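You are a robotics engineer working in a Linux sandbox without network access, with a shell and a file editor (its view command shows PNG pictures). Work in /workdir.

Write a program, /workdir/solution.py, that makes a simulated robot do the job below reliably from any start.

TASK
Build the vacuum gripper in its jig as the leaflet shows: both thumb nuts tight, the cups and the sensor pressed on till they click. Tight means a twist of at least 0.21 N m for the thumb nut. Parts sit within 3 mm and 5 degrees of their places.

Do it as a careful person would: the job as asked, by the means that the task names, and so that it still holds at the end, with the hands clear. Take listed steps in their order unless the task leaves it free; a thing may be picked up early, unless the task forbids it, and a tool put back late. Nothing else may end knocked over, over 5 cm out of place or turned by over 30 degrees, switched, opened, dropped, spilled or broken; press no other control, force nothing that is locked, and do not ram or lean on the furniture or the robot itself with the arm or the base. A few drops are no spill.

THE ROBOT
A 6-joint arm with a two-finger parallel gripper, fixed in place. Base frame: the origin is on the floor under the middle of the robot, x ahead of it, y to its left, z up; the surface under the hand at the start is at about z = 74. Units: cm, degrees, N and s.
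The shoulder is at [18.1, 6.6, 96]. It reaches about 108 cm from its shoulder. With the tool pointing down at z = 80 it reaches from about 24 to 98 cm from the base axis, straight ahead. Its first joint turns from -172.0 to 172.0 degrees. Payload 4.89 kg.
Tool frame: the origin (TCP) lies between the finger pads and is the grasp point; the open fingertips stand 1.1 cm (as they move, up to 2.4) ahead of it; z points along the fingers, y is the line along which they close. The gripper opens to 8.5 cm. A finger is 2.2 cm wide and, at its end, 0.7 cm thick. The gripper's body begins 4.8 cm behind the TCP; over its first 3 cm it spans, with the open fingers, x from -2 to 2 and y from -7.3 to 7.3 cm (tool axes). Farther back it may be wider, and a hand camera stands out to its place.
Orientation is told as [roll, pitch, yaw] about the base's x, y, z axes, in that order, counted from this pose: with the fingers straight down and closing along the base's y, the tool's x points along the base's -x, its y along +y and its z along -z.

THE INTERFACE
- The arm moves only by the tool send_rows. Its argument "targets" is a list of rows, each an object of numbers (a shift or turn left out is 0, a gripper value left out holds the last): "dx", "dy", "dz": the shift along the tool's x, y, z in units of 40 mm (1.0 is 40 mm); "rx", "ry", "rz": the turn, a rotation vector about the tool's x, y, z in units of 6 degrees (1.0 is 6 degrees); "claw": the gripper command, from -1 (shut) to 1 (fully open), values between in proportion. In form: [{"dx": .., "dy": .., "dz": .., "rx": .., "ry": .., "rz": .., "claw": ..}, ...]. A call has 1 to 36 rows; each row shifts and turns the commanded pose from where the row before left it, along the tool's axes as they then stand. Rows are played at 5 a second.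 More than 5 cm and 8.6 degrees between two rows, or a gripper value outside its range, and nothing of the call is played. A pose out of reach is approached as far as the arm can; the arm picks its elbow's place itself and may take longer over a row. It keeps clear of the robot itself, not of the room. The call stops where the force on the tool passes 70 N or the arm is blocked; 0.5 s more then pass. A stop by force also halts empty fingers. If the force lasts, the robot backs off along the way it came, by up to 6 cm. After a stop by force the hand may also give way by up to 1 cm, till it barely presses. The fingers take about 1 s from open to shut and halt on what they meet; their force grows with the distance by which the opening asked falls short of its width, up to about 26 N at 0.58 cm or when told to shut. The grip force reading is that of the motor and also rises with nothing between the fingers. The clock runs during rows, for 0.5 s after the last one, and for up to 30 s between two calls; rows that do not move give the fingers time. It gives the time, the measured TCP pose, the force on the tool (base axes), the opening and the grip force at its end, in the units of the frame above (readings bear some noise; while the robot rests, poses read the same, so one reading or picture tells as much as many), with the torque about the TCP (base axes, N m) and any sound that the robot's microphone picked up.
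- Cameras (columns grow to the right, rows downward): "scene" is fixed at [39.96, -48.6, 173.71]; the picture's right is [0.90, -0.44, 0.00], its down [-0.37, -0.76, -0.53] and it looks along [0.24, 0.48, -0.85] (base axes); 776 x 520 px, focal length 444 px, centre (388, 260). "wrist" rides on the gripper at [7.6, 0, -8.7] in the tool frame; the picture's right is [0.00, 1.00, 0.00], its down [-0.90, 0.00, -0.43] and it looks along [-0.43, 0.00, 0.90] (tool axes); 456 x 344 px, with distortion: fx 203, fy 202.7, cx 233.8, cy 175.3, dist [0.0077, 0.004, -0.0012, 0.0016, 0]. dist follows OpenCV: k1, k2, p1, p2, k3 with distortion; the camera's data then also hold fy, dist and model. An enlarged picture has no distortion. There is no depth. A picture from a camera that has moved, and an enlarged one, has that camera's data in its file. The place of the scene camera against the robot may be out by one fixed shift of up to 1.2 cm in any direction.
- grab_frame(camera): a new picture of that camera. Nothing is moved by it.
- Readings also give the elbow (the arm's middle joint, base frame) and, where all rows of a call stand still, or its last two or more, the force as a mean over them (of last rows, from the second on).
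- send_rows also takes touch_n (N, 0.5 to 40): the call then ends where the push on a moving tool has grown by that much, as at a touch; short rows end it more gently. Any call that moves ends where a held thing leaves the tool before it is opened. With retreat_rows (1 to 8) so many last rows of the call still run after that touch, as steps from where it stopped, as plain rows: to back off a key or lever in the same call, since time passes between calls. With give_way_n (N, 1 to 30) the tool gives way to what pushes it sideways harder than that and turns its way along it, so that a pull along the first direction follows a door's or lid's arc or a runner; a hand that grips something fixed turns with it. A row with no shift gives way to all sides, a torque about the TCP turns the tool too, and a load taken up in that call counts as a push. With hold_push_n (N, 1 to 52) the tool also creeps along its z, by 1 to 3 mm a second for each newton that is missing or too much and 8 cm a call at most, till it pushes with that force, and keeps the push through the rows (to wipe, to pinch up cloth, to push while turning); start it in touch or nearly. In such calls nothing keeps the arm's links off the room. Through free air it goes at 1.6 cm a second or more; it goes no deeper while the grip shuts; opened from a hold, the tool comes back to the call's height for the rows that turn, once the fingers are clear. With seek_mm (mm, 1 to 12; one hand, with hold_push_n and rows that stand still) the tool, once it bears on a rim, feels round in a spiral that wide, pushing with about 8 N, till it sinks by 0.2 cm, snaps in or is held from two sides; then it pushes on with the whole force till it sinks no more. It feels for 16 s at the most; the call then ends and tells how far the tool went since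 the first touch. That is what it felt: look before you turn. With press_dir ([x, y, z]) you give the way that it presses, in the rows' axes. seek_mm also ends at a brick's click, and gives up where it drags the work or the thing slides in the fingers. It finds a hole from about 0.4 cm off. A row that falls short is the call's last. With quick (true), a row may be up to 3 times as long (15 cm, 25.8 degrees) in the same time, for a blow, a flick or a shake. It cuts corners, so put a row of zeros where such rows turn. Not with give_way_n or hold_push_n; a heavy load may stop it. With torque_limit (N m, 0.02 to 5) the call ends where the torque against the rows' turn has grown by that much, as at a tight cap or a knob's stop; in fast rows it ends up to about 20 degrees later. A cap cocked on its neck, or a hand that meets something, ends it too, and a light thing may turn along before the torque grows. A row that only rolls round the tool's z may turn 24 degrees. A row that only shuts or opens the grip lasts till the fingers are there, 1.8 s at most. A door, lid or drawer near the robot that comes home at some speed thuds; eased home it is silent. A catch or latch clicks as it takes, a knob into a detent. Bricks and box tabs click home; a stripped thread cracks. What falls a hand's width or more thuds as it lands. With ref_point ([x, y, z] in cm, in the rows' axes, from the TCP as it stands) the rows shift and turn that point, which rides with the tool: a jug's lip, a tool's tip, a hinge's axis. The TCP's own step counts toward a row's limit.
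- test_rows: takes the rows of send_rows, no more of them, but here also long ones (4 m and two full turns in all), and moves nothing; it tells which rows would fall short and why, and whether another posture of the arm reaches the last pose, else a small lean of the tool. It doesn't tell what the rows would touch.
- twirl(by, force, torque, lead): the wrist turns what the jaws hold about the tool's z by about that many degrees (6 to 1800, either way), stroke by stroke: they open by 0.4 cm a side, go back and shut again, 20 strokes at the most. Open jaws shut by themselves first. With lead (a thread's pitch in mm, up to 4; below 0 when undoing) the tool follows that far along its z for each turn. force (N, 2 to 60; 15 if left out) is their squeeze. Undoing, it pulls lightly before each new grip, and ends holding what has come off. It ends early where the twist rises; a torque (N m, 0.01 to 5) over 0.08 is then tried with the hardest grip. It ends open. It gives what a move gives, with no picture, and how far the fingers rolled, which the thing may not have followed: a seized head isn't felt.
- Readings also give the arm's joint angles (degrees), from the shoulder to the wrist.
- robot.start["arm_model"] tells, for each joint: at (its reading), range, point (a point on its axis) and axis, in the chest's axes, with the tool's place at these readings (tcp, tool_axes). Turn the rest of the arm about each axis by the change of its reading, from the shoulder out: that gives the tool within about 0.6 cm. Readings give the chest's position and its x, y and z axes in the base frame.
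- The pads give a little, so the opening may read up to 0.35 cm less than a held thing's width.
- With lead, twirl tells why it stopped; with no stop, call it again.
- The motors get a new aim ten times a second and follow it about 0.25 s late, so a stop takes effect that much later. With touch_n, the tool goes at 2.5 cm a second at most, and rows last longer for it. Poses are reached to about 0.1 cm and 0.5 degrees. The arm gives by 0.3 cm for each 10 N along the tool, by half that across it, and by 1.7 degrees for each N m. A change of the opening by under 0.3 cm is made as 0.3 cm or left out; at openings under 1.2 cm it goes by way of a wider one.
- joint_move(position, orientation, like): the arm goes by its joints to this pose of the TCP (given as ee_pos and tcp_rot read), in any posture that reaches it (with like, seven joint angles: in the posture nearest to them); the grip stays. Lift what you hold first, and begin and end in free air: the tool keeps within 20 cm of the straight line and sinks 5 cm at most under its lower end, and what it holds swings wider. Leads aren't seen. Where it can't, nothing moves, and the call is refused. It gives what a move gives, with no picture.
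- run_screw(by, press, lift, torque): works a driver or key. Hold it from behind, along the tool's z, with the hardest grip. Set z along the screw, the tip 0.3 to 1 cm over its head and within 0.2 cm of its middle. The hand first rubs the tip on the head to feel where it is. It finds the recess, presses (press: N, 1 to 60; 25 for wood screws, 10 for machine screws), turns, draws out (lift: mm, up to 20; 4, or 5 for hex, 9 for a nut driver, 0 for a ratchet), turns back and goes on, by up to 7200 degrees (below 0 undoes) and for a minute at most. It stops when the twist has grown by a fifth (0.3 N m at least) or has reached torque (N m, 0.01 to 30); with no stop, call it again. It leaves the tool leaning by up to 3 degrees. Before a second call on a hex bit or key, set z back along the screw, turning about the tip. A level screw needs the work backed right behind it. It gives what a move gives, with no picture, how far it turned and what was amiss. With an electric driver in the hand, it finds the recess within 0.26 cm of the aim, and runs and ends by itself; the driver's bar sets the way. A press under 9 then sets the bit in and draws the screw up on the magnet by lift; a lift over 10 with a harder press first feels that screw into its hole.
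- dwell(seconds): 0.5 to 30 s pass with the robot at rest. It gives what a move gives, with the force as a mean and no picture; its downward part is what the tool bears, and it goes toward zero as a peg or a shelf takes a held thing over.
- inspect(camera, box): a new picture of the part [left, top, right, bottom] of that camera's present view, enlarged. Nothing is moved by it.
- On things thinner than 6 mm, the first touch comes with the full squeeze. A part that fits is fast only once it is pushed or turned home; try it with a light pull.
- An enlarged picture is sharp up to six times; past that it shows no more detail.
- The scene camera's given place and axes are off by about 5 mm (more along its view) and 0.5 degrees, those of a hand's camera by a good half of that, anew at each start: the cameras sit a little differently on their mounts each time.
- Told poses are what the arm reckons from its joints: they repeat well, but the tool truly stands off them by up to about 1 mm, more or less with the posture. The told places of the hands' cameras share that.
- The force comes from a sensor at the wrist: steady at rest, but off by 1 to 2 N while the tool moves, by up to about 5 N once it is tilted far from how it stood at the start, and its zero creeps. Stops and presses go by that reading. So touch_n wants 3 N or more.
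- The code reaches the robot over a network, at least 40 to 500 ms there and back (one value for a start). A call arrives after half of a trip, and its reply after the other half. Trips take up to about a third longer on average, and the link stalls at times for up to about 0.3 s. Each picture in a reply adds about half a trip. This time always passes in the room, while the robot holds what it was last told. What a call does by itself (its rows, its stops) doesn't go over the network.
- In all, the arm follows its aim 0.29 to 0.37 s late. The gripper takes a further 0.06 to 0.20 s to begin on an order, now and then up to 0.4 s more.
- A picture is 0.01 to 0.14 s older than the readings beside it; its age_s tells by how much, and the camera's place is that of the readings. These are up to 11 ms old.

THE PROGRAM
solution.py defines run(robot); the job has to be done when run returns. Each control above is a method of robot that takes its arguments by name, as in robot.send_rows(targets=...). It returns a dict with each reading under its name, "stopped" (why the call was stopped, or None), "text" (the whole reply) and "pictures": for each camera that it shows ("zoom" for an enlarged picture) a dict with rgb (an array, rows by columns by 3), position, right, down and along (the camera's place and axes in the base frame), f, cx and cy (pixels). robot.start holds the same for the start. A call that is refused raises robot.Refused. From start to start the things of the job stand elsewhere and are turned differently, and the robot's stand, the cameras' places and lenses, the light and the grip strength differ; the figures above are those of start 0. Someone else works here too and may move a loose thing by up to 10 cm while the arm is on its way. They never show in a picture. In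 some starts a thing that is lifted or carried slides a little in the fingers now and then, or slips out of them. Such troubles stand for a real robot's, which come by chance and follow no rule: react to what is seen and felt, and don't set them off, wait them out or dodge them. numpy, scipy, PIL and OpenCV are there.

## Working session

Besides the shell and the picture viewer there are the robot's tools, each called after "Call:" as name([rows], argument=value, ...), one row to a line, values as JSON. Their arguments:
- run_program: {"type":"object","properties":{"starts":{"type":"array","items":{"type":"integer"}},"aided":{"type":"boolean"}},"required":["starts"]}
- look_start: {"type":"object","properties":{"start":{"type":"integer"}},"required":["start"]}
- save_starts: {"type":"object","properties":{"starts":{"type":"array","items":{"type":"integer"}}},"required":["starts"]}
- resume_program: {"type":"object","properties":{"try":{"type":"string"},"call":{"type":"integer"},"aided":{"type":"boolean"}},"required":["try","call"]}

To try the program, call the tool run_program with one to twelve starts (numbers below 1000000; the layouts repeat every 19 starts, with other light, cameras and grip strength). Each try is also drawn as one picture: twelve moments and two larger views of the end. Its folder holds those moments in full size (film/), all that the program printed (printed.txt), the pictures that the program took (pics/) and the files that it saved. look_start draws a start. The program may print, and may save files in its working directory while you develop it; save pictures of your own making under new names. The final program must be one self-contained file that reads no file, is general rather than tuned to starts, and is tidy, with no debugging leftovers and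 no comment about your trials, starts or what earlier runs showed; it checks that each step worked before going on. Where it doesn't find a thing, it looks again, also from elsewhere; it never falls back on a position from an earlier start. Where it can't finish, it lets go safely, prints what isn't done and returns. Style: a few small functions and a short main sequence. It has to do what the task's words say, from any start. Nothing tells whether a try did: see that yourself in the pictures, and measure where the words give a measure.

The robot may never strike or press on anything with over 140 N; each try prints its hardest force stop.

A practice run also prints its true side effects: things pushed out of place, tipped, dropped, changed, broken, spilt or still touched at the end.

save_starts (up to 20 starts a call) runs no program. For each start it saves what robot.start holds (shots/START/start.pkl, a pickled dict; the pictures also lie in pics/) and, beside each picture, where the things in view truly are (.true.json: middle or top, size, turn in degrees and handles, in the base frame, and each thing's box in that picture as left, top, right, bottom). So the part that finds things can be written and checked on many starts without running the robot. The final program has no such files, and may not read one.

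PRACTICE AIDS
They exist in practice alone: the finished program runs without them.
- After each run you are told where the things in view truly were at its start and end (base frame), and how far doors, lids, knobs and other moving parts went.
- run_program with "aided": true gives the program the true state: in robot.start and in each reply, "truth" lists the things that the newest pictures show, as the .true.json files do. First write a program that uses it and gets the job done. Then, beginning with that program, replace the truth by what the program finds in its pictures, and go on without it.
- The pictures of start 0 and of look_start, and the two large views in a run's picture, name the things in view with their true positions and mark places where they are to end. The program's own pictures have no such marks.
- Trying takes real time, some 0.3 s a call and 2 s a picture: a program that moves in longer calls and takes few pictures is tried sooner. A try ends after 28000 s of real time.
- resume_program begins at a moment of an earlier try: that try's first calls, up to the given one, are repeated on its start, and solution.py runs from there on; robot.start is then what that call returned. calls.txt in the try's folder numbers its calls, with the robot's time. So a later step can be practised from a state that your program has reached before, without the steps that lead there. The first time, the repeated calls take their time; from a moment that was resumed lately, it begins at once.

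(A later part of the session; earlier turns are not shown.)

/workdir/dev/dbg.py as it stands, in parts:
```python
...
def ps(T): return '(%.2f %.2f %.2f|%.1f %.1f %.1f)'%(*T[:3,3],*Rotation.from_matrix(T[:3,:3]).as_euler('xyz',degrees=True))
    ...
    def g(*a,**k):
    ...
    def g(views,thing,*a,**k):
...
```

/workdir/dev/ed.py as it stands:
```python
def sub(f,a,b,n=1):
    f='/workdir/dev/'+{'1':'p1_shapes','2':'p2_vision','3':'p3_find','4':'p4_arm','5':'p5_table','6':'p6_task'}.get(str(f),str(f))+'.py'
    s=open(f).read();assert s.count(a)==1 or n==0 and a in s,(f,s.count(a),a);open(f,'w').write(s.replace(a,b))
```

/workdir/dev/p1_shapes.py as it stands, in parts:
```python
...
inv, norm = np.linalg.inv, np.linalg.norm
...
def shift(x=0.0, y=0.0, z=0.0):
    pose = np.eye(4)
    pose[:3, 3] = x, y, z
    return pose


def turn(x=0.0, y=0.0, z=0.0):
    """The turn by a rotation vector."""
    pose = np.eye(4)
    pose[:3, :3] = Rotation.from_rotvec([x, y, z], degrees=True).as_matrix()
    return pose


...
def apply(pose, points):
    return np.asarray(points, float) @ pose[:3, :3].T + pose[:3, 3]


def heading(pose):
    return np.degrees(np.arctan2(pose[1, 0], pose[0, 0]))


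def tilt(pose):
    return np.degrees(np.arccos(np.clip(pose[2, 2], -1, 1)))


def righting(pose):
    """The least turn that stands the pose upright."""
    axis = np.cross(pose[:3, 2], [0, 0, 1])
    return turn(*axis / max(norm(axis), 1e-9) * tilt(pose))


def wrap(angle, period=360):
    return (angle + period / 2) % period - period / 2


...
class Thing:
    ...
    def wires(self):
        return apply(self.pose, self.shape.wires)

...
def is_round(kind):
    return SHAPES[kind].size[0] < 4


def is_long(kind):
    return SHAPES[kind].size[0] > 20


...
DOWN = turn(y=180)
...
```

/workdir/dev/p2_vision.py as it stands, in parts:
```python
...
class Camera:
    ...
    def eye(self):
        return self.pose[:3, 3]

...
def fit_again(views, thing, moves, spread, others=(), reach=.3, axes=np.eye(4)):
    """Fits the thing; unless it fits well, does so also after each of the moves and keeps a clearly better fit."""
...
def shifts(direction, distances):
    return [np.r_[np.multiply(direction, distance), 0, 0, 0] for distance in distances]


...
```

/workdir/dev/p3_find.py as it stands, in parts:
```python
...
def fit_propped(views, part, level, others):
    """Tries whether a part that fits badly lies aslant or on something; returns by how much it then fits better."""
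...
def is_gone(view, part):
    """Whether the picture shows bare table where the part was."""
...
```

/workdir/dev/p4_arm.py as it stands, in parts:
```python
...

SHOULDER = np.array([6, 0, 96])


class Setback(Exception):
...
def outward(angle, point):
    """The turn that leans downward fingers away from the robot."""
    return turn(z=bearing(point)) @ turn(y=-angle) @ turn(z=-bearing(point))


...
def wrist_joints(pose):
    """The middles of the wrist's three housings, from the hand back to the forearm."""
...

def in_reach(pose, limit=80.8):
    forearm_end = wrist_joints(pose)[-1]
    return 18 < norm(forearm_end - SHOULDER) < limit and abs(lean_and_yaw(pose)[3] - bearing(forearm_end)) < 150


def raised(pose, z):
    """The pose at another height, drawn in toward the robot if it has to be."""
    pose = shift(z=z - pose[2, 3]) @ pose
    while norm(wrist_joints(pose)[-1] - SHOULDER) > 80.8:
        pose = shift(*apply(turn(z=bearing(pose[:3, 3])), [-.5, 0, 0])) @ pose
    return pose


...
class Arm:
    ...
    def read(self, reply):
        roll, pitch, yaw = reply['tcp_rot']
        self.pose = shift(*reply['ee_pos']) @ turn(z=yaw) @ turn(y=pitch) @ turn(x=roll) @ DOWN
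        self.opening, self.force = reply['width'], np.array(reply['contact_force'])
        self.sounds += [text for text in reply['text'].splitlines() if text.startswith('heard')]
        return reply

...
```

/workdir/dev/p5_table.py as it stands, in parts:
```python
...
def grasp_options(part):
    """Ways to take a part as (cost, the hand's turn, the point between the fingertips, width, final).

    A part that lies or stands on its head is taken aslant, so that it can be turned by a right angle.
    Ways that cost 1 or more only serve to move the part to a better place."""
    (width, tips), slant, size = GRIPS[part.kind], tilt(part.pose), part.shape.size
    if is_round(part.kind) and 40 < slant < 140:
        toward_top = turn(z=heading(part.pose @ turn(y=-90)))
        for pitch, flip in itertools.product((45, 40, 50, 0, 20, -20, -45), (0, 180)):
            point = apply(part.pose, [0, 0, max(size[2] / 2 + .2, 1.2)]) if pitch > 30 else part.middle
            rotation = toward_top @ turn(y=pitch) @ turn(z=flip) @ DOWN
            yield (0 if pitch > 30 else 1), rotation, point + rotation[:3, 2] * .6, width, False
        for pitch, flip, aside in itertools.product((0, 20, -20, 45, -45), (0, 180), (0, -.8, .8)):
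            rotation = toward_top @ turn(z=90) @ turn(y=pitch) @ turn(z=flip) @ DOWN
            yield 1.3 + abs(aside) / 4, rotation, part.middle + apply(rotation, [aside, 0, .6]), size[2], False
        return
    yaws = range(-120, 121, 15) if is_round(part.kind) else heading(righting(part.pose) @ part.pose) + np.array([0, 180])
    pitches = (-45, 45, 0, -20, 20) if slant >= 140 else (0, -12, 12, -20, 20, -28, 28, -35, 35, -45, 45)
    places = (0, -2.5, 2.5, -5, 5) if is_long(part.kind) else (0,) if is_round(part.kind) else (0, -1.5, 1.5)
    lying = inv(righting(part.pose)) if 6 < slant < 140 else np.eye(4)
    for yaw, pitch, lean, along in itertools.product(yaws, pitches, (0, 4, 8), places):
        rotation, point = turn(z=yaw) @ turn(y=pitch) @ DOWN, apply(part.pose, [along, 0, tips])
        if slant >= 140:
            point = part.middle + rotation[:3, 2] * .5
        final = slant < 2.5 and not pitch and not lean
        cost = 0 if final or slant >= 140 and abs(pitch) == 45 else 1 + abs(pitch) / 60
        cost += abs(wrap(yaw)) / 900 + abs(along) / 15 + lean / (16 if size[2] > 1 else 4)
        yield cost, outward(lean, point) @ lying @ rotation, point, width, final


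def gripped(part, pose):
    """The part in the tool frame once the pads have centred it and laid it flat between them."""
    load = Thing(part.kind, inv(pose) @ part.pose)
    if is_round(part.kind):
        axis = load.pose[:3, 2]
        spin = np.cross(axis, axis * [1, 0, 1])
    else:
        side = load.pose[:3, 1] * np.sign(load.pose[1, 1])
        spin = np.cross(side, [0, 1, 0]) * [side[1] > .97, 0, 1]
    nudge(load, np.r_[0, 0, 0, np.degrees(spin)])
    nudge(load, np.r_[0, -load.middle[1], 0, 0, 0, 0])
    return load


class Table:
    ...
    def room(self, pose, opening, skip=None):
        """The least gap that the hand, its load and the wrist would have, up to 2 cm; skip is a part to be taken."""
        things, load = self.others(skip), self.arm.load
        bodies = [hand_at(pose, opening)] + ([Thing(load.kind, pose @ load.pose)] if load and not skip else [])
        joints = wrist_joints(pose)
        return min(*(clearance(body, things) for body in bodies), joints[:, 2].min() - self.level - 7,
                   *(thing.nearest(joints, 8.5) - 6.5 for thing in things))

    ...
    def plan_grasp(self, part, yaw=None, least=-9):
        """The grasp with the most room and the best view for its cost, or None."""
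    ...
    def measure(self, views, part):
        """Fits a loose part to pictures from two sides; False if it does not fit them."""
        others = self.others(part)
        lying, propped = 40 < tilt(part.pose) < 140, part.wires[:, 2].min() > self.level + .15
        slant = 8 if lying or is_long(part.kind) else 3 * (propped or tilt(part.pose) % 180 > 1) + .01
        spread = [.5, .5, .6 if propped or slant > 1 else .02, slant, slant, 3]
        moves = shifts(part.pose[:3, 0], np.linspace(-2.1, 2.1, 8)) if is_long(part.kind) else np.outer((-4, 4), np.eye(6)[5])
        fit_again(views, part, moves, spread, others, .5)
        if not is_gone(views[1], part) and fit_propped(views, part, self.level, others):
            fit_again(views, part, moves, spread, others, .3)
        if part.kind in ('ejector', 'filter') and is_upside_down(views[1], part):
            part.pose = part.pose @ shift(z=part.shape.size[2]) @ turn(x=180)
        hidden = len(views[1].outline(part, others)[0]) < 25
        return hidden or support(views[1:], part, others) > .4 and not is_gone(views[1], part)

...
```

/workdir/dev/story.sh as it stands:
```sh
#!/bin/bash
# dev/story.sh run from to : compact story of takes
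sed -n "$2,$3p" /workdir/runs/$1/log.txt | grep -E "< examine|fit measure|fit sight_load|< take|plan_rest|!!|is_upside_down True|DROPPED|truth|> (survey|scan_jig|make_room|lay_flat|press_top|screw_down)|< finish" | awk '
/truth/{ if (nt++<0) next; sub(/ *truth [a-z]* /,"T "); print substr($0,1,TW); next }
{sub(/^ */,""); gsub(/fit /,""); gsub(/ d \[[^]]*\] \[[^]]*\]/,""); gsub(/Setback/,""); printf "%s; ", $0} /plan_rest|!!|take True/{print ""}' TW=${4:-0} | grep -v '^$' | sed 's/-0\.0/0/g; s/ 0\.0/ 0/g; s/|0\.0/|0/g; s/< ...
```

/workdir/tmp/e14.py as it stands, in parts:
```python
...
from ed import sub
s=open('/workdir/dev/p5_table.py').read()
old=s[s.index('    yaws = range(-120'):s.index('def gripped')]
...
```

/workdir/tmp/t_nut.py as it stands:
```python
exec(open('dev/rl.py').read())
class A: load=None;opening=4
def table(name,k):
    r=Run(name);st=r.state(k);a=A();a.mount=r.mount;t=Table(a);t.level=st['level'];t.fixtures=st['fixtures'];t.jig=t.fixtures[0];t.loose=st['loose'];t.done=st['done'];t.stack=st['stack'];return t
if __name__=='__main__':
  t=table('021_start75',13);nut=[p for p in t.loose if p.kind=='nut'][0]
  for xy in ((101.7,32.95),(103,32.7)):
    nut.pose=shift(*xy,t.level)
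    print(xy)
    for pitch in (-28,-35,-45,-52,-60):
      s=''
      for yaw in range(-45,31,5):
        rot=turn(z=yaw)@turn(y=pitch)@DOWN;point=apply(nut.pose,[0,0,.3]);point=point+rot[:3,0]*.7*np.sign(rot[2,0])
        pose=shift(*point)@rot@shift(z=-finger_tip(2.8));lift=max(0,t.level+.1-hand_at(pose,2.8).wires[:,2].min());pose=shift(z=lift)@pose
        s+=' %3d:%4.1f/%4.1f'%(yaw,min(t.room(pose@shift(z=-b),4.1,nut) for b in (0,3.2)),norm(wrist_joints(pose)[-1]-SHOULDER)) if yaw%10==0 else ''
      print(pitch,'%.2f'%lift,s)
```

```bash
cd /workdir; cp dev/p5_table.py tmp/p5_before.py; cat > tmp/e.py <<'E'
import sys;sys.path.insert(0,'dev')
from ed import sub
p=open('dev/p5_table.py').read()
a=p.index("    yaws = range(-120, 121, 15)");b=p.index("def gripped(")
p=p[:a]+'''    yaws = range(-120, 121, 5) if is_round(part.kind) else heading(righting(part.pose) @ part.pose) + np.array([0, 180])
    pitches = (-45, 45, 0, -20, 20) if slant >= 140 else (0, -12, 12, -20, 20, -28, 28, -35, 35, -40, -45, 45)
    places = (0, -2.5, 2.5, -5, 5) if is_long(part.kind) else (0,) if is_round(part.kind) else (0, -1.5, 1.5)
    lying = inv(righting(part.pose)) if 6 < slant < 140 else np.eye(4)
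    for yaw, pitch, lean, along in itertools.product(yaws, pitches, (0, 4, 8), places):
        point = apply(part.pose, [along, 0, tips])
        rotation = outward(lean, point) @ lying @ turn(z=yaw) @ turn(y=pitch) @ DOWN
        if slant >= 140:
            point = part.middle + rotation[:3, 2] * .5
        elif part.kind == 'nut':  # so low that slanting fingers must reach down beside it with their corners
            point = point + rotation[:3, 0] * rotation[2, 0]
        final = slant < 2.5 and not pitch and not lean
        cost = 0 if final or slant >= 140 and abs(pitch) == 45 else 1 + abs(pitch) / 60
        unevenness = width * abs(rotation[:3, 1] @ lying[:3, 2]) / size[2]
        yield cost + abs(wrap(yaw)) / 900 + abs(along) / 15 + lean / 16 + 2 * unevenness, rotation, point, width, final


'''+p[b:]
open('dev/p5_table.py','w').write(p)
sub(4,"def in_reach(pose, limit=80.8):","def in_reach(pose, limit=REACH):")
sub(4,"- SHOULDER) > 80.8:","- SHOULDER) > REACH:")
sub(4,"SHOULDER = np.array([6, 0, 96])\n","SHOULDER = np.array([6, 0, 96])\nREACH = 81.2  # from the shoulder to the forearm's end, with the elbow a little bent\n")
E
python3 tmp/e.py; cat > tmp/t_nut2.py <<'E'
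exec(open('tmp/t_nut.py').read().split("if __name__")[0])
import time
t=table('021_start75',13);nut=[p for p in t.loose if p.kind=='nut'][0]
for xy in ((101.7,32.95),(102,32.6),(102.4,32.8),(103,32.7),(101,32),(100,31.5),(98,31)):
    nut.pose=shift(*xy,t.level);t0=time.time();g=t.plan_grasp(nut)
    print(xy,g and (ps(g.pose@DOWN),round(g.score,2),g.opening,round(t.room(g.pose,g.opening,nut),2),round(norm(wrist_joints(g.pose)[-1]-SHOULDER),1)),'%.1fs'%(time.time()-t0))
E
python3 tmp/t_nut2.py
```

```text
(101.7, 32.95) ('(100.74 33.40 76.70|-0.0 -40.0 -25.0)', np.float64(-1.08), 4.1, np.float64(0.61), np.float64(80.7)) 1.9s
(102, 32.6) ('(101.04 33.05 76.70|-0.0 -40.0 -25.0)', np.float64(-1.28), 4.1, np.float64(0.41), np.float64(80.8)) 2.2s
(102.4, 32.8) ('(101.44 33.12 77.28|3.5 -37.8 -27.1)', np.float64(-1.8), 4.1, np.float64(0.25), np.float64(80.9)) 2.9s
(103, 32.7) ('(101.91 33.09 77.27|3.8 -42.8 -27.5)', np.float64(-1.96), 4.1, np.float64(0.17), np.float64(80.8)) 2.7s
(101, 32) ('(100.08 32.53 76.80|0.0 -40.0 -30.0)', np.float64(-1.57), 4.1, np.float64(0.13), np.float64(80.6)) 3.5s
(100, 31.5) ('(99.13 32.11 76.70|0.0 -40.0 -35.0)', np.float64(-1.01), 4.1, np.float64(0.69), np.float64(80.5)) 2.4s
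(98, 31) ('(97.30 31.59 77.19|-0.0 -35.0 -40.0)', np.float64(-1.5), 4.1, np.float64(0.13), np.float64(79.9)) 5.6s
```

```bash
cd /workdir; for s in 67 69 71 72 73 74 76 77; do echo "== $s"; f=runs/021_start$s/log.txt; for n in $(grep -n '!!' $f | cut -d: -f1); do sed -n "$((n-1))p" $f | cut -c1-150; m=$(awk -v n=$n 'NR>n && /^> do/{print NR;exit}' $f); dev/story.sh 021_start$s $n ${m:-99999} | cut -c1-420; done; done
```

```text
== 67
  fit measure cup 0.30 d [-0.  0.  0.] [0. 0. 0.] (56.51 -20.05 74.04|0.0 0.0 -0.0) d165
!! take ('the cup is not where it was'); 
< finish_in_place False; E cup(67.35 -23.45 74.04|0 0 0) m2.06 ; M 0.82 (67.34 -23.49 74.04|0 0 0) d172; L 0.92 (67.33 -23.45 74.03|-0.2 0.1 0) d173; True; 
L 0.81 (77.14 -6.24 87.00|-0.1 -0.1 90.9) d174; 
== 69
  . 99 (71.19 -4.66 84.02|-0.2 0.6 89.5) F[ 0.   0.1 -0.5] w0.00 t227.4 ['stopped in row 17: the held thing left the tool']
!! line_up ('the ejector slipped'); 
< finish_in_place False; E ejector(80.76 -45.20 74.04|0 0 0) m2.03 ; M 0.90 (80.75 -45.23 74.05|0 0 0) d085; L 0.97 (80.75 -45.24 74.05|0 0.1 0) d086; True; 
L 0.99 (82.03 -4.67 82.35|0.2 0.1 89.6) d087; 
== 71
  . 272 (83.10 -2.01 82.13|0.1 -0.5 -89.9) F[-0.3 -1.3  0.5] w0.00 t443.8 ['stopped in row 6: the held thing left the tool']
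!! line_up ('the keeper slipped'); 
< finish_in_place False; E keeper(83.15 -9.19 75.00|0 0 90.1) m1.95 ; M 1.00 (83.20 -9.22 75.06|-1.3 -0.3 90.0) d132; L 0.96 (83.22 -9.24 75.07|-0.3 -0.4 90.2) d133; True; 
L 0.91 (72.12 6.84 86.88|0 0.2 89.6) d134; 
== 72
  . 41 (62.77 26.17 85.46|-0.2 0.3 73.8) F[-0.2 -0.2  0.6] w0.61 t91.1 ['stopped in row 5: the held thing left the tool']
!! line_up ('the flange slipped'); 
< finish_in_place False; E flange(60.80 30.34 73.98|0 0 71.8) m2.00 ; M 0.96 (60.82 30.36 73.99|0 0 71.8) d042; L 0.87 (60.86 30.32 73.98|0 0 71.8) d043; True; 
L 0.83 (76.87 -3.05 78.21|-0.3 0.3 89.6) d044; 
  . 202 (83.16 19.40 83.02|-0.0 0.2 -67.9) F[ 0.5 -0.6  0.2] w0.00 t346.2 ['stopped in row 6: the held thing left the tool']
!! put_down ('the beam slipped'); 
< finish_in_place False; E beam(87.25 19.05 73.98|0 0 95.8) m1.99 ; M 1.00 (87.27 19.06 73.98|-0.6 0 95.8) d098; L 1.00 (87.27 19.07 73.99|0.1 -0.1 95.8) d099; True; 
!! line_up ('the beam slipped'); 
< finish_in_place False; E beam(87.48 14.34 73.99|0 0 94.9) m1.95 ; M 1.00 (87.53 14.34 73.98|-1.6 0 95.0) d107; L 1.00 (87.47 14.39 73.98|-0.1 -0.1 95.1) d108; True; 
L 0.93 (77.01 -3.03 85.98|0 0.1 90.2) d109; 
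  . 220 (87.73 6.03 80.44|0.1 0.1 -87.2) F[ 0.5 -0.2  0.2] w0.00 t381.1 ['stopped in row 7: the held thing left the tool']
!! line_up ('the beam slipped'); 
< finish_in_place False; E beam(87.48 14.34 73.99|0 0 94.9) m1.95 ; M 1.00 (87.53 14.34 73.98|-1.6 0 95.0) d107; L 1.00 (87.47 14.39 73.98|-0.1 -0.1 95.1) d108; True; 
L 0.93 (77.01 -3.03 85.98|0 0.1 90.2) d109; 
  fit sight_load cup 0.24 d [-0.02  0.   -0.09] [ 0.  0. -0.] (77.02 9.04 87.01|-0.1 0.1 90.0) d192
!! line_up ('the cup has slid in the fingers'); 
L 0.81 (77.00 9.04 88.15|-0.1 0.1 90.0) d193; R (63.98 8.94 77.16|180.0 0.2 -90.0); 
< finish_in_place False; E cup(63.94 8.90 73.98|0 0 0) m2.12 ; M 0.93 (63.94 8.91 73.98|0 0 0) d199; L 0.95 (63.94 8.93 73.97|0.1 0 0) d200; True; 
L 0.79 (77.01 9.10 86.93|0.1 0.1 90.6) d201; 
  . 532 (60.41 -16.04 79.67|-0.2 -0.1 38.6) F[ 0.4 -0.3  1.1] w0.00 t1174.5 ['stopped in row 8: the held thing left the tool']
!! line_up ('the sensor slipped'); 
< finish_in_place False; E sensor(58.01 -22.34 74.88|0.8 90.0 62.7) m1.70 ; M 0.79 (57.99 -22.32 74.87|2.2 87.8 63.7) d214; L 0.56 (57.99 -22.31 74.88|2.3 87.7 63.6) d215; False; R (58.25 -20.43 77.03|179.9 42.8 -118.4); 
E sensor(59.04 -19.05 73.98|0 0 0) m1.93 ; M 0.85 (59.08 -19.05 73.99|0 0 0) d217; L 0.76 (59.07 -18.99 74.00|0.2 0 0) d218; True; 
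L 0.69 (76.97 -3.04 84.10|0 0.2 90.0) d219; 
== 73
  fit fit_propped beam 0.65 d [-0. -0.  0.] [ 0.  0. -0.] (83.61 17.31 73.97|-0.5 0.0 90.5) d079
!! take ('the beam is not where it was'); 
< finish_in_place False; E beam(82.95 23.03 74.00|0 0 90.5) m2.00 ; M 1.00 (83.00 23.03 73.99|-1.6 0.1 90.5) d087; L 1.00 (82.95 23.08 73.99|0 0.1 90.5) d088; True; 
L 0.95 (71.96 2.00 85.98|-0.2 -0.1 90.0) d089; 
  . 264 (61.17 1.34 83.98|0.2 0.2 45.9) F[-0.1 -0.4 -0.2] w0.00 t435.9 ['stopped in row 10: the held thing left the tool']
!! line_up ('the stem slipped'); 
< finish_in_place False; E stem(61.16 -3.97 73.97|0 0 0) m2.05 ; M 0.80 (61.15 -4.02 73.96|0 0 0) d123; L 0.98 (61.15 -3.98 73.96|0.2 -0.1 0) d124; True; 
L 0.94 (72.12 14.10 83.50|0.1 -0.1 89.8) d125; 
== 74
  fit measure beam 0.65 d [-0. -0.  0.] [ 0. -0. -0.] (87.35 33.41 74.02|-0.3 -0.1 94.2) d083
!! take ('the beam is not where it was'); 
< finish_in_place False; E beam(91.72 37.26 73.99|0 0 94.1) m1.91 ; M 0.98 (91.78 37.32 74.09|-4.8 0.1 94.1) d091; L 1.00 (91.77 37.37 74.02|0 0.1 94.0) d092; False; R (64.13 38.11 76.67|-180.0 -20.0 93.9); 
E beam(64.13 38.95 73.98|0 0 93.7) m1.92 ; M 1.00 (64.09 38.95 73.98|1.0 0 93.7) d095; L 0.99 (64.02 38.99 73.97|0 0.1 93.7) d096; True; 
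L 0.97 (76.96 7.09 85.94|0.1 0.2 89.8) d097; 
== 76
  . 289 (49.11 -1.92 76.38|-0.1 -0.0 83.9) F[-1.   0.1 -0.4] w4.08 t491.3 
!! take ('the fingers missed the keeper'); 
< finish_in_place False; E keeper(41.94 2.28 73.93|0 0 78.7) m1.94 ; M 1.00 (41.96 2.26 74.00|-0.4 0.3 78.8) d137; L 0.97 (41.92 2.23 73.99|0 0.3 78.6) d138; True; 
L 0.96 (71.97 2.07 86.71|0 -0.5 89.5) d139; 
== 77
  . 241 (56.90 -1.65 79.76|0.1 0.0 36.6) F[ 0.1 -0.1  0.5] w0.00 t441.2 ['stopped in row 7: the held thing left the tool']
!! line_up ('the stem slipped'); 
< finish_in_place False; E stem(55.36 -9.30 74.80|-180.0 85.0 -122.0) m1.71 ; M 0.65 (55.32 -9.35 74.86|-174.9 86.5 -117.6) d117; L 0.76 (55.31 -9.42 74.74|-175.1 86.5 -117.5) d120; False; R (52.89 -7.63 77.46|179.3 48.6 -123.0); 
E stem(53.92 -5.97 73.90|0 0 0) m2.00 ; M 0.93 (53.92 -5.98 73.90|0 0 0) d122; L 0.94 (53.93 -6.02 73.90|0.3 -0.1 0) d123; True; 
L 0.86 (72.12 14.11 83.41|0 -0.5 90.5) d124; 
```

```bash
cd /workdir; grep -h -B9 "< take False" runs/02[01]_*/log.txt | grep -E "fit measure|< plan_grasp" | cut -c1-130 | sed 's/ d \[[^]]*\] \[[^]]*\]//' | paste - - | sed 's/  */ /g' | cut -c1-170
```

```text
 < plan_grasp G(73.89 -62.61 77.33|-0.0 -12.0 0.0) o4.0 False s0.00	 fit measure cup 0.90 (74.42 -62.64 74.06|-0.0 -0.0 0.0) d182
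 < plan_grasp G(73.91 -62.64 77.33|0.0 -12.0 -0.0) o4.0 False s-0.00	 < plan_grasp G(91.79 21.49 76.65|0.0 -0.0 73.6) o4.9 True s1.12
 fit measure beam 1.00 (91.79 21.49 74.17|3.2 0.4 73.6) d075	 < plan_grasp G(91.80 21.49 76.67|0.0 -0.0 73.6) o4.9 False s0.12
 < plan_grasp G(83.66 51.95 77.33|8.0 -0.4 -53.1) o6.1 False s-0.36	 fit measure flange 0.78 (83.93 52.08 73.99|-0.0 0.0 127.0) d033
 < plan_grasp G(83.68 51.91 77.33|8.0 -0.4 -53.0) o6.1 False s-0.36	 < plan_grasp G(88.71 41.53 76.90|-0.0 -12.0 -9.1) o6.1 False s-0.01
 fit measure manifold 0.92 (89.13 41.43 73.97|0.0 0.0 171.0) d052	 < plan_grasp G(88.69 41.50 76.89|0.0 -12.0 -9.0) o6.1 False s-0.01
 fit measure ejector 0.81 (98.92 -14.13 73.98|0.0 0.0 -0.0) d077	 < plan_grasp G(98.42 -14.13 78.40|0.0 -12.0 -0.0) o2.5 False s-0.00
 < plan_grasp G(94.88 -23.34 77.23|0.0 12.0 84.5) o4.1 False s-0.98	 fit measure keeper 0.98 (94.87 -23.82 75.11|0.4 0.5 84.5) d121
 < plan_grasp G(94.91 -23.32 77.28|-0.0 12.0 84.5) o4.1 False s-0.93	 < plan_grasp G(87.88 -43.21 77.33|0.0 -12.0 -0.0) o4.0 False s0.00
 fit measure cup 0.83 (88.39 -43.24 74.06|-0.0 -0.0 0.0) d167	 < plan_grasp G(87.89 -43.24 77.33|0.0 -12.0 -0.0) o4.0 False s-0.00
 fit measure ejector 0.94 (68.82 -21.01 74.98|178.9 81.4 -129.1) d077	 < plan_grasp G(70.14 -19.31 76.67|0.0 20.0 52.0) o2.5 False s-0.69
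 fit measure ejector 0.77 (59.95 -25.84 74.52|-0.7 83.3 -128.5) d080	 < plan_grasp G(59.85 -25.97 76.58|0.0 40.0 52.2) o2.5 False s1.00
 fit measure ejector 0.77 (57.53 -27.21 74.65|179.1 89.7 -174.2) d083	 < plan_grasp G(60.43 -26.87 76.58|0.0 40.0 6.7) o2.5 False s1.20
 fit measure keeper 0.91 (87.04 -25.30 73.77|-4.0 -0.4 85.3) d132	 < plan_grasp G(87.06 -25.30 76.44|0.0 -0.0 85.3) o4.1 False s-0.65
 < plan_grasp G(93.79 32.07 76.63|-0.0 -12.0 0.0) o4.1 False s0.00	 fit measure nut 0.90 (94.29 32.07 73.93|-0.0 0.0 -0.0) d165
 < plan_grasp G(93.79 32.07 76.63|-0.0 -12.0 0.0) o4.1 False s-0.00	 < plan_grasp G(90.36 -43.99 77.20|-0.0 -12.0 0.0) o4.0 False s0.00
 fit measure cup 0.92 (90.86 -43.98 73.94|0.0 -0.0 0.0) d189	 < plan_grasp G(90.36 -43.98 77.20|0.0 -12.0 -0.0) o4.0 False s-0.00
 < plan_grasp G(57.94 4.11 76.59|0.0 45.0 93.8) o4.0 False s1.20	 fit measure cup 0.93 (58.15 1.40 75.35|-0.9 88.4 93.0) d203
 < plan_grasp G(57.97 4.08 76.68|0.0 45.0 93.9) o4.0 False s1.20	 < plan_grasp G(71.14 -24.26 77.11|0.0 -20.0 90.0) o4.0 False s-1.03
 fit measure cup 0.89 (71.14 -23.44 73.93|0.0 -0.0 0.0) d213	 < plan_grasp G(71.14 -24.27 77.11|0.0 -20.0 90.0) o4.0 False s-1.02
 < plan_grasp G(92.72 -38.82 77.83|0.0 -12.0 -0.0) o2.5 False s0.00	 fit measure stem 0.97 (93.23 -38.83 73.96|-0.0 -0.0 -0.0) d125
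 < plan_grasp G(92.73 -38.83 77.83|-0.0 -12.0 0.0) o2.5 False s0.00	 < plan_grasp G(60.54 -12.75 76.69|-0.0 45.0 67.5) o4.0 False s1.20
 fit measure cup 0.93 (59.51 -15.23 75.32|-3.1 88.5 64.8) d186	 < plan_grasp G(60.52 -12.74 76.65|0.0 45.0 67.9) o4.0 False s1.19
 < plan_grasp G(94.20 34.07 76.80|8.0 0.1 -69.5) o4.9 False s-0.38	 fit measure beam 0.97 (94.60 34.23 73.97|-9.3 0.5 110.3) d085
 < plan_grasp G(94.22 34.11 76.86|9.3 -0.5 -69.7) o4.9 False s0.12	 < plan_grasp G(97.79 -13.48 77.14|4.0 -0.6 -89.9) o4.1 False s-0.90
 fit measure keeper 1.00 (97.98 -13.49 75.04|0.2 -0.2 90.1) d125	 < plan_grasp G(97.81 -13.47 77.16|4.0 -0.6 -89.9) o4.1 False s-0.90
 fit measure ejector 0.89 (71.59 -8.38 74.84|-1.1 89.9 74.7) d099	 < plan_grasp G(72.31 -5.55 76.71|0.0 40.0 75.7) o2.5 False s0.26
 fit measure ejector 0.87 (86.63 -45.06 73.98|0.0 0.0 -0.0) d078	 < plan_grasp G(86.13 -45.06 78.39|-0.0 -12.0 0.0) o2.5 False s-0.00
 < plan_grasp G(87.20 19.03 76.48|0.0 -0.0 -83.8) o4.9 True s1.11	 fit measure beam 1.00 (87.27 19.04 73.95|-2.7 -0.1 96.2) d089
 < plan_grasp G(87.26 19.04 76.45|0.0 -0.0 -83.8) o4.9 False s0.11	 < plan_grasp G(96.92 28.65 76.68|0.0 -12.0 -0.0) o4.1 False s0.00
 fit measure nut 0.88 (97.43 28.65 73.98|-0.0 0.0 -0.0) d159	 < plan_grasp G(96.92 28.65 76.68|-0.0 -12.0 0.0) o4.1 False s0.00
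 < plan_grasp G(59.43 -19.68 76.57|-0.0 45.0 61.9) o3.1 False s1.20	 fit measure sensor 0.79 (57.99 -22.32 74.87|2.2 87.8 63.7) d214
 < plan_grasp G(59.42 -19.67 76.57|-0.0 45.0 61.5) o3.1 False s1.19	 < plan_grasp G(85.51 46.37 76.91|-0.0 -12.0 -19.2) o6.1 False s-0.02
 fit measure manifold 0.98 (85.95 46.25 73.97|0.0 0.0 160.6) d044	 < plan_grasp G(85.53 46.40 76.88|-0.0 -12.0 -19.4) o6.1 False s-0.02
 < plan_grasp G(91.78 36.46 76.66|0.0 20.0 -85.9) o4.9 False s-0.23	 fit measure beam 0.98 (91.78 37.32 74.09|-4.8 0.1 94.1) d091
 < plan_grasp G(91.82 36.52 76.66|0.0 20.0 -85.9) o4.9 False s-0.23	 fit measure nut 0.72 (101.98 29.14 74.00|-0.0 -0.0 0.0) d151
 < plan_grasp G(100.84 29.14 76.74|-0.0 -28.0 0.0) o4.1 False s-0.27	 fit measure ejector 0.92 (94.70 -21.87 74.03|-0.0 -0.0 -0.0) d089
 < plan_grasp G(94.20 -21.87 78.44|0.0 -12.0 -0.0) o2.5 False s0.00	 < plan_grasp G(86.46 -21.86 77.01|0.0 -0.0 84.7) o4.1 False s-0.33
 fit measure keeper 0.97 (86.66 -19.40 75.07|-3.4 -4.3 84.8) d138	 < plan_grasp G(86.45 -21.86 77.00|0.0 -0.0 84.7) o4.1 False s-0.33
 < plan_grasp G(82.73 52.87 77.27|8.0 0.3 -57.3) o6.1 False s-0.36	 fit measure flange 0.88 (82.99 53.06 73.93|-0.0 0.0 122.5) d039
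 < plan_grasp G(82.74 52.89 77.27|8.0 0.3 -57.5) o6.1 False s-0.37	 fit measure keeper 0.94 (87.01 -20.16 73.96|-2.9 0.2 83.8) d125
 < plan_grasp G(87.02 -20.17 76.45|0.0 -0.0 83.8) o4.1 False s-0.65	 < plan_grasp G(94.41 30.48 76.62|0.0 -12.0 -30.0) o4.1 False s-0.03
 fit measure nut 0.86 (94.83 30.23 73.92|-0.0 0.0 0.0) d151	 < plan_grasp G(94.40 30.48 76.62|0.0 -12.0 -30.0) o4.1 False s-0.03
 fit measure stem 0.65 (55.32 -9.35 74.86|-174.9 86.5 -117.6) d117	 < plan_grasp G(57.25 -6.35 76.52|0.0 45.0 57.3) o2.5 False s1.19
 < plan_grasp G(92.73 -38.81 77.86|-0.0 -12.0 0.0) o2.5 False s0.00	 fit measure stem 0.95 (93.22 -38.84 73.99|-0.0 -0.0 -0.0) d129
 < plan_grasp G(92.72 -38.84 77.85|0.0 -12.0 -0.0) o2.5 False s-0.00	 < plan_grasp G(48.12 -53.65 76.68|-0.0 45.0 -12.5) o4.0 False s1.20
 fit measure cup 0.94 (45.47 -53.06 75.43|0.7 88.4 -11.9) d186	 < plan_grasp G(48.20 -53.67 76.64|0.0 50.0 -12.6) o4.0 False s1.20
 fit measure sensor 0.70 (68.91 -21.56 74.84|-0.2 -0.5 -0.0) d196	 < plan_grasp G(68.41 -21.68 78.41|0.0 -12.0 15.0) o3.1 False s-0.35
```

```bash
cd /workdir; cat > tmp/e.py <<'E'
p=open('dev/p5_table.py').read()
a=p.index("        lying, propped = 40 < tilt");b=p.index("        if part.kind in ('ejector', 'filter') and is_upside_down")
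p=p[:a]+'''        lying, propped = 40 < tilt(part.pose) < 140, part.wires[:, 2].min() > self.level + .15
        roll = 8 if lying or part.kind == 'keeper' else 3 * (propped or tilt(part.pose) % 180 > 1) + .01
        pitch = 8 if is_long(part.kind) else roll
        spread, axes = [.5, .5, .6 if pitch > 1 else .02, roll, pitch, 3], turn(z=heading(part.pose))
        moves = shifts([1, 0, 0], np.linspace(-2.1, 2.1, 8)) if is_long(part.kind) else np.outer((-4, 4), np.eye(6)[5])
        fit_again(views, part, moves, spread, others, .5, axes)
        if not is_gone(views[1], part) and fit_propped(views, part, self.level, others):
            fit_again(views, part, moves, spread, others, .3, axes)
'''+p[b:]
open('dev/p5_table.py','w').write(p)
E
python3 tmp/e.py; grep -h "< examine beam" runs/02[01]_*/log.txt | cut -c1-80; grep -h "fit measure beam" runs/02[01]_*/log.txt | sed 's/ d \[[^]]*\] \[[^]]*\]//' | awk '{print $4,$7,$8}' | tr '\n' ';'
```

```text
 < examine beam(79.49 8.90 74.06|-0.0 0.0 92.2) m1.92 
 < examine beam(91.79 21.49 74.15|0.2 0.2 73.6) m1.90 
 < examine beam(59.08 20.10 74.12|-0.1 0.2 -16.8) m1.89 
 < examine beam(86.43 37.54 74.02|0.0 0.0 5.4) m1.98 
 < examine beam(88.94 20.58 73.98|-0.0 -0.0 96.2) m2.00 
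 < examine beam(89.60 18.28 74.06|-0.0 -0.0 102.1) m2.00 
 < examine beam(88.09 30.42 73.92|0.0 0.0 0.5) m2.02 
 < examine beam(85.39 7.23 73.95|0.1 0.0 85.5) m1.90 
 < examine beam(78.99 8.05 74.00|-0.0 -0.0 120.2) m1.96 
 < examine beam(88.33 25.21 74.04|-0.0 -0.0 107.1) m1.97 
 < examine beam(94.51 34.20 74.06|-4.8 -0.3 110.5) m1.88 
 < examine beam(69.00 47.00 74.02|-0.0 0.0 65.2) m1.96 
 < examine beam(91.69 13.15 74.05|-0.4 0.1 85.5) m1.90 
 < examine beam(92.08 23.72 74.06|0.0 0.0 93.4) m1.93 
 < examine beam(88.50 42.49 74.08|-1.1 -0.1 97.5) m1.89 
 < examine beam(87.20 19.03 73.98|0.0 -0.0 96.2) m1.99 
 < examine beam(87.25 19.05 73.98|-0.0 0.0 95.8) m1.99 
 < examine beam(87.48 14.34 73.99|0.0 0.0 94.9) m1.95 
 < examine beam(83.60 17.31 74.00|-0.0 -0.0 90.5) m1.98 
 < examine beam(82.95 23.03 74.00|-0.0 0.0 90.5) m2.00 
 < examine beam(87.35 33.41 74.01|-0.3 -0.1 94.2) m1.90 
 < examine beam(91.72 37.26 73.99|-0.0 0.0 94.1) m1.91 
 < examine beam(64.13 38.95 73.98|-0.0 0.0 93.7) m1.92 
 < examine beam(83.06 38.76 74.04|0.0 0.0 96.5) m1.97 
 < examine beam(82.11 23.79 73.93|0.0 0.0 104.2) m1.94 
 < examine beam(82.16 21.32 73.93|-0.0 0.0 87.5) m1.95 
 < examine beam(79.01 8.09 74.03|0.0 -0.0 120.6) m1.94 
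0.99 74.08|-1.1 -0.2;1.00 74.17|3.2 0.4;0.99 74.10|-0.9 0.2;0.99 74.11|-0.0 0.2;1.00 73.98|-0.5 -0.1;0.99 74.09|0.0 -0.1;1.00 73.99|-0.3 0.4;1.00 73.94|-0.5 -0.0;1.00 74.02|0.4 -0.2;1.00 74.13|-0.2 -0.4;0.97 73.97|-9.3 0.5;1.00 74.02|-0.0 0.0;1.00 74.05|0.9 0.1;0.99 74.11|0.4 -0.1;0.99 74.09|-0.8 -0.3;1.00 73.95|-2.7 -0.1;1.00 73.98|-0.6 -0.0;1.00 73.98|-1.6 0.0;0.65 73.97|-0.5 0.0;1.00 73.99|-1.6 0.1;0.65 74.02|-0.3 -0.1;0.98 74.09|-4.8 0.1;1.00 73.98|1.0 0.0;0.99 73.99|0.8 -0.0;0.99 73.92|-1.5 0.1;1.00 73.99|-1.0 0.1;0.99 74.06|0.1 -0.1;
```

```bash
cd /workdir; for d in runs/02[01]_*; do echo "$(basename $d) jig $(grep -o 'jig ([^)]*)' $d/log.txt | head -1 | cut -c5-) stack $(grep 'fit sight_stack' $d/log.txt | tail -4 | grep -o '([^)]*)' | awk -F'[ |()]+' '{printf "%s,%s,%s ",$2,$3,$7}') sq $(sed -n '/> square_up/,$p' $d/log.txt | grep -c '^ *\. ')"; done; sed -n '/> square_up/,$p' runs/020_start63/log.txt | cut -c1-150
```

```text
020_start59 jig (67.01 -17.98 74.06|0.0 0.0 89.8) stack 67.01,-18.00,90.3 67.09,-18.03,90.4 67.09,-18.05,90.4 67.03,-18.06,89.9  sq 1
020_start60 jig (72.03 -7.93 74.06|-0.0 0.0 89.9) stack 72.05,-7.99,89.9 72.03,-8.02,89.9 72.04,-7.98,89.9 72.04,-7.97,89.5  sq 1
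020_start61 jig (76.99 11.99 74.01|-0.0 -0.0 90.1) stack 77.09,11.96,90.2 77.07,11.95,89.8 77.01,11.92,89.7 76.99,11.93,89.8  sq 1
020_start62 jig (76.99 11.96 73.98|-0.0 -0.0 89.5) stack 76.97,11.91,89.8 77.03,11.91,90.0 77.03,11.90,90.0 77.02,11.91,89.6  sq 1
020_start63 jig (82.06 -3.02 74.06|-0.0 0.0 89.9) stack 82.08,-3.10,91.4 82.08,-3.07,90.8 82.10,-3.11,91.2 82.12,-3.11,90.8  sq 15
020_start64 jig (72.02 -2.98 73.92|-0.0 -0.0 89.5) stack 71.99,-3.01,90.3 72.08,-3.02,90.5 72.09,-3.01,90.4 72.19,-3.05,89.6  sq 1
020_start65 jig (71.96 -8.06 73.94|0.0 0.0 89.7) stack 71.95,-8.12,89.1 71.96,-8.19,89.1 71.98,-8.19,89.1 71.99,-8.13,89.1  sq 1
020_start66 jig (72.00 -7.99 73.99|-0.0 -0.0 89.6) stack 72.03,-8.09,90.9 72.04,-8.06,91.0 72.02,-8.05,91.1 72.03,-8.04,91.1  sq 0
021_start67 jig (77.00 1.96 74.04|-0.0 0.0 90.2) stack 77.08,1.90,90.8 77.10,1.91,91.0 77.09,1.91,91.0 77.04,1.96,90.8  sq 1
021_start68 jig (87.02 6.99 74.02|0.0 -0.0 89.9) stack 87.06,6.92,90.1 87.08,6.93,90.0 87.10,6.90,90.1 87.07,6.91,90.2  sq 1
021_start69 jig (82.08 -3.00 74.04|-0.0 0.0 89.8) stack 82.04,-3.04,90.2 82.05,-3.02,90.1 82.10,-3.00,90.1 82.09,-3.04,90.0  sq 1
021_start70 jig (82.02 1.90 74.06|-0.0 -0.0 89.8) stack 82.01,1.84,90.4 82.02,1.87,90.4 82.04,1.84,90.4 82.07,1.81,90.3  sq 1
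021_start71 jig (72.04 7.00 74.00|-0.0 -0.0 89.9) stack 72.04,6.92,89.8 72.06,6.93,89.9 72.06,6.93,89.9 72.04,6.92,89.5  sq 1
021_start72 jig (76.98 -3.03 73.98|-0.0 0.0 90.1) stack 77.05,-3.12,90.1 76.99,-3.02,90.0 77.06,-3.10,90.0 77.04,-3.09,90.1  sq 1
021_start73 jig (71.99 1.99 74.00|0.0 0.0 90.1) stack 71.99,1.89,89.5 71.93,1.89,89.3 72.02,1.85,89.3 71.99,1.91,89.9  sq 1
021_start74 jig (77.03 6.96 73.98|0.0 -0.0 89.9) stack 77.09,6.96,90.2 77.10,6.93,90.4 77.18,6.87,90.3 77.12,6.87,89.8  sq 1
021_start75 jig (77.01 7.01 74.03|-0.0 -0.0 90.2) stack 77.01,6.95,90.5 76.99,6.99,90.6 77.00,6.92,90.4 76.98,6.99,90.6  sq 0
021_start76 jig (71.97 1.98 73.93|-0.0 -0.0 89.9) stack 71.99,1.99,90.0 71.99,1.98,90.1 71.98,1.94,90.1 71.99,1.99,89.9  sq 1
021_start77 jig (71.99 2.07 73.93|-0.0 -0.0 90.4) stack 72.08,1.96,90.2 72.09,2.02,90.0 72.02,1.98,89.9 72.01,2.01,90.4  sq 1
021_start85 jig (72.05 -7.99 74.02|-0.0 0.0 89.9) stack 72.10,-8.05,89.3 72.09,-8.05,89.2 72.06,-8.07,89.3 72.07,-8.03,89.4  sq 1
> square_up  t1016 r1339
 . 469 (82.07 8.93 90.00|0.1 0.6 90.0) F[ 0.8  0.7 -1.3] w4.64 t1018.8 
 . 470 (82.07 8.92 87.56|-0.0 -0.2 89.5) F[ 0.9  1.2 -0.8] w4.64 t1020.1 
 . 471 (82.21 8.98 87.62|0.0 -0.2 90.0) F[ 0.7  1.  -1.1] w4.64 t1021.0 
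 . 472 (82.10 8.93 87.60|0.0 -0.2 90.0) F[ 0.7  1.2 -0.9] w4.64 t1021.9 
 . 473 (82.02 8.90 87.63|-0.1 0.1 90.0) F[-0.7  0.9 -0.9] w2.64 t1024.5 ['stopped in row 1: the held thing left the tool']
 . 474 (82.02 8.90 87.63|-0.1 0.1 90.0) F[ 0.5  0.7 -1.1] w3.87 t1025.8 
 . 475 (81.98 8.88 91.63|-0.1 0.1 90.0) F[ 0.8  0.9 -1.2] w3.87 t1027.1 
 . 476 (82.15 7.96 94.04|-0.1 -0.0 90.0) F[ 0.7  1.3 -1.8] w3.87 t1028.0 
 fit sight_stack stack 0.69 d [ 0.02 -0.04  0.  ] [0.  0.  1.3] (82.10 -3.11 74.06|-0.0 0.0 91.2) d183
 . 478 (82.05 8.98 90.06|0.0 0.1 90.0) F[ 1.1  1.1 -1.1] w4.60 t1029.6 
 . 479 (82.12 8.89 87.59|-0.1 0.1 90.0) F[ 0.8  1.  -1.2] w4.60 t1030.9 
 . 480 (82.08 8.90 87.58|0.0 0.1 90.0) F[-1.2  1.3 -1.1] w2.64 t1032.2 
 . 481 (82.17 8.80 87.59|0.0 0.1 90.0) F[ 1.   1.3 -0.9] w3.87 t1033.3 
 . 482 (82.17 8.80 91.58|0.0 0.1 90.0) F[ 0.9  1.2 -1.2] w3.87 t1034.6 
 . 483 (82.16 8.01 94.05|0.0 0.1 90.0) F[ 0.8  1.3 -1.5] w3.87 t1035.5 
 fit sight_stack stack 0.73 d [0.03 0.   0.  ] [0.  0.  0.9] (82.12 -3.11 74.06|-0.0 0.0 90.8) d184
. 485 (82.14 7.97 104.03|0.0 0.1 90.0) F[ 0.8  1.5 -1.6] w3.87 t1037.3 
```

```bash
cd /workdir; for d in 020_start63 020_start66 021_start85 020_start65 021_start67 021_start70 021_start72; do echo "$d $(grep -E 'fit sight_stack|^> do' runs/$d/log.txt | sed -E 's/^> do +(...).*/|\1/; s/.*\|[-0-9.]+ [-0-9.]+ ([-0-9.]+)\).*/\1/' | tr '\n' ' ' | sed 's/ |/|/g')"; done
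```

```text
020_start63 |fla 89.6|gas 89.7 89.5|man 89.6 89.7|eje 89.7 89.7|fil 89.7 89.7|eje 89.8 90.0|bea 90.0 90.0|ste 90.2 90.6|ste 90.7 90.6|ste 90.6 90.4|ste 90.4 90.7|kee 90.6 90.3|nut 90.2 90.8|nut 91.1 90.9|cup 91.1 91.5|cup 91.6 91.5|cup 91.5 91.7|cup 91.6 91.5|sen 91.4 90.8 91.2 90.8 
020_start66 |fla 89.6|gas 89.5 89.8|man 89.9 89.6|eje 89.3 89.6|fil 89.8 89.6|eje 89.7 90.3|bea 90.3 90.1|ste 90.2 90.0|ste 90.0 90.0|ste 90.3 90.1|ste 90.3 89.9|kee 89.9 90.0|nut 90.0 90.5|nut 90.8 90.6|cup 90.6 90.8|cup 90.8 90.8|cup 90.9 91.0|cup 91.1 91.1|sen 
021_start85 |fla 89.5|gas 89.6 89.8|man 89.9 90.0|eje 90.1 90.1|fil 89.9 90.1|eje 90.2 89.5|bea 89.5 89.2|ste 89.2 89.2|ste 89.2 89.2|ste 89.3 89.1|ste 89.2 89.1|kee 89.2 89.0|nut 89.2 88.7|nut 88.7 89.0|cup 88.9 88.8|cup 88.9 88.9|cup 89.2 89.3|cup 89.3 89.2|sen 89.3 89.4 
020_start65 |fla 89.9|gas 89.9 89.9|man 89.9 89.9|eje 89.9 89.8|fil 89.9 89.9|eje 90.0 90.0|bea 90.0 89.6|ste 89.8 89.9|ste 89.6 89.6|ste 89.3 88.2 88.1 88.1 88.0|ste 88.0 88.1 88.1 88.0|kee 88.1 88.0|nut 88.0 89.5|nut 89.5 89.0|cup 89.2 89.2|cup 89.0 89.1|cup 89.1 89.0 88.9 89.0|cup 89.1 89.1|sen 89.1 89.1 
021_start67 |fla 90.4|gas 90.5 90.5|man 90.5 90.8|eje 90.8 90.4|fil 90.5 90.6|eje 90.7 90.6|bea 90.6 90.3|ste 90.2 90.3|ste 90.4 90.3|ste 90.0 90.3|ste 90.3 90.7|kee 90.6 90.5|nut 90.7 90.8|nut 90.8 91.1|cup 90.8 90.8|cup 90.6 90.9 90.8 90.8|cup 90.9 90.9|cup 90.8 91.0|sen 91.0 90.8 
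021_start70 |fla 89.8|gas 89.8 90.0|man 90.0 90.0|eje 90.0 89.8|fil 89.7 90.0|eje 90.0 89.8|bea 89.8 89.9|ste 90.1 89.9|ste 90.1 89.9|ste 90.0 89.9|ste 89.9 90.1|kee 90.1 89.9|nut 89.8 90.1|nut 90.3 90.3|cup 90.4 90.5|cup 90.6 90.6|cup 90.6 90.3|cup 90.4 90.4|sen 90.4 90.3 
021_start72 |fla 90.1 89.9 90.0|gas 90.0 90.4|man 90.4 90.7|eje 90.6 90.6|fil 90.6 90.8|eje 90.9 90.9|bea 90.4 90.3 90.2 90.2 90.2 90.2|ste 90.2 90.1|ste 90.2 90.1|ste 90.3 90.1|ste 90.0 90.7|kee 90.6 90.3|nut 90.1 90.5|nut 90.5 90.0|cup 90.2 90.2|cup 90.2 90.2|cup 90.2 90.1|cup 90.4 90.3 90.2 90.3|sen 90.1 90.0 90.0 90.1 
```

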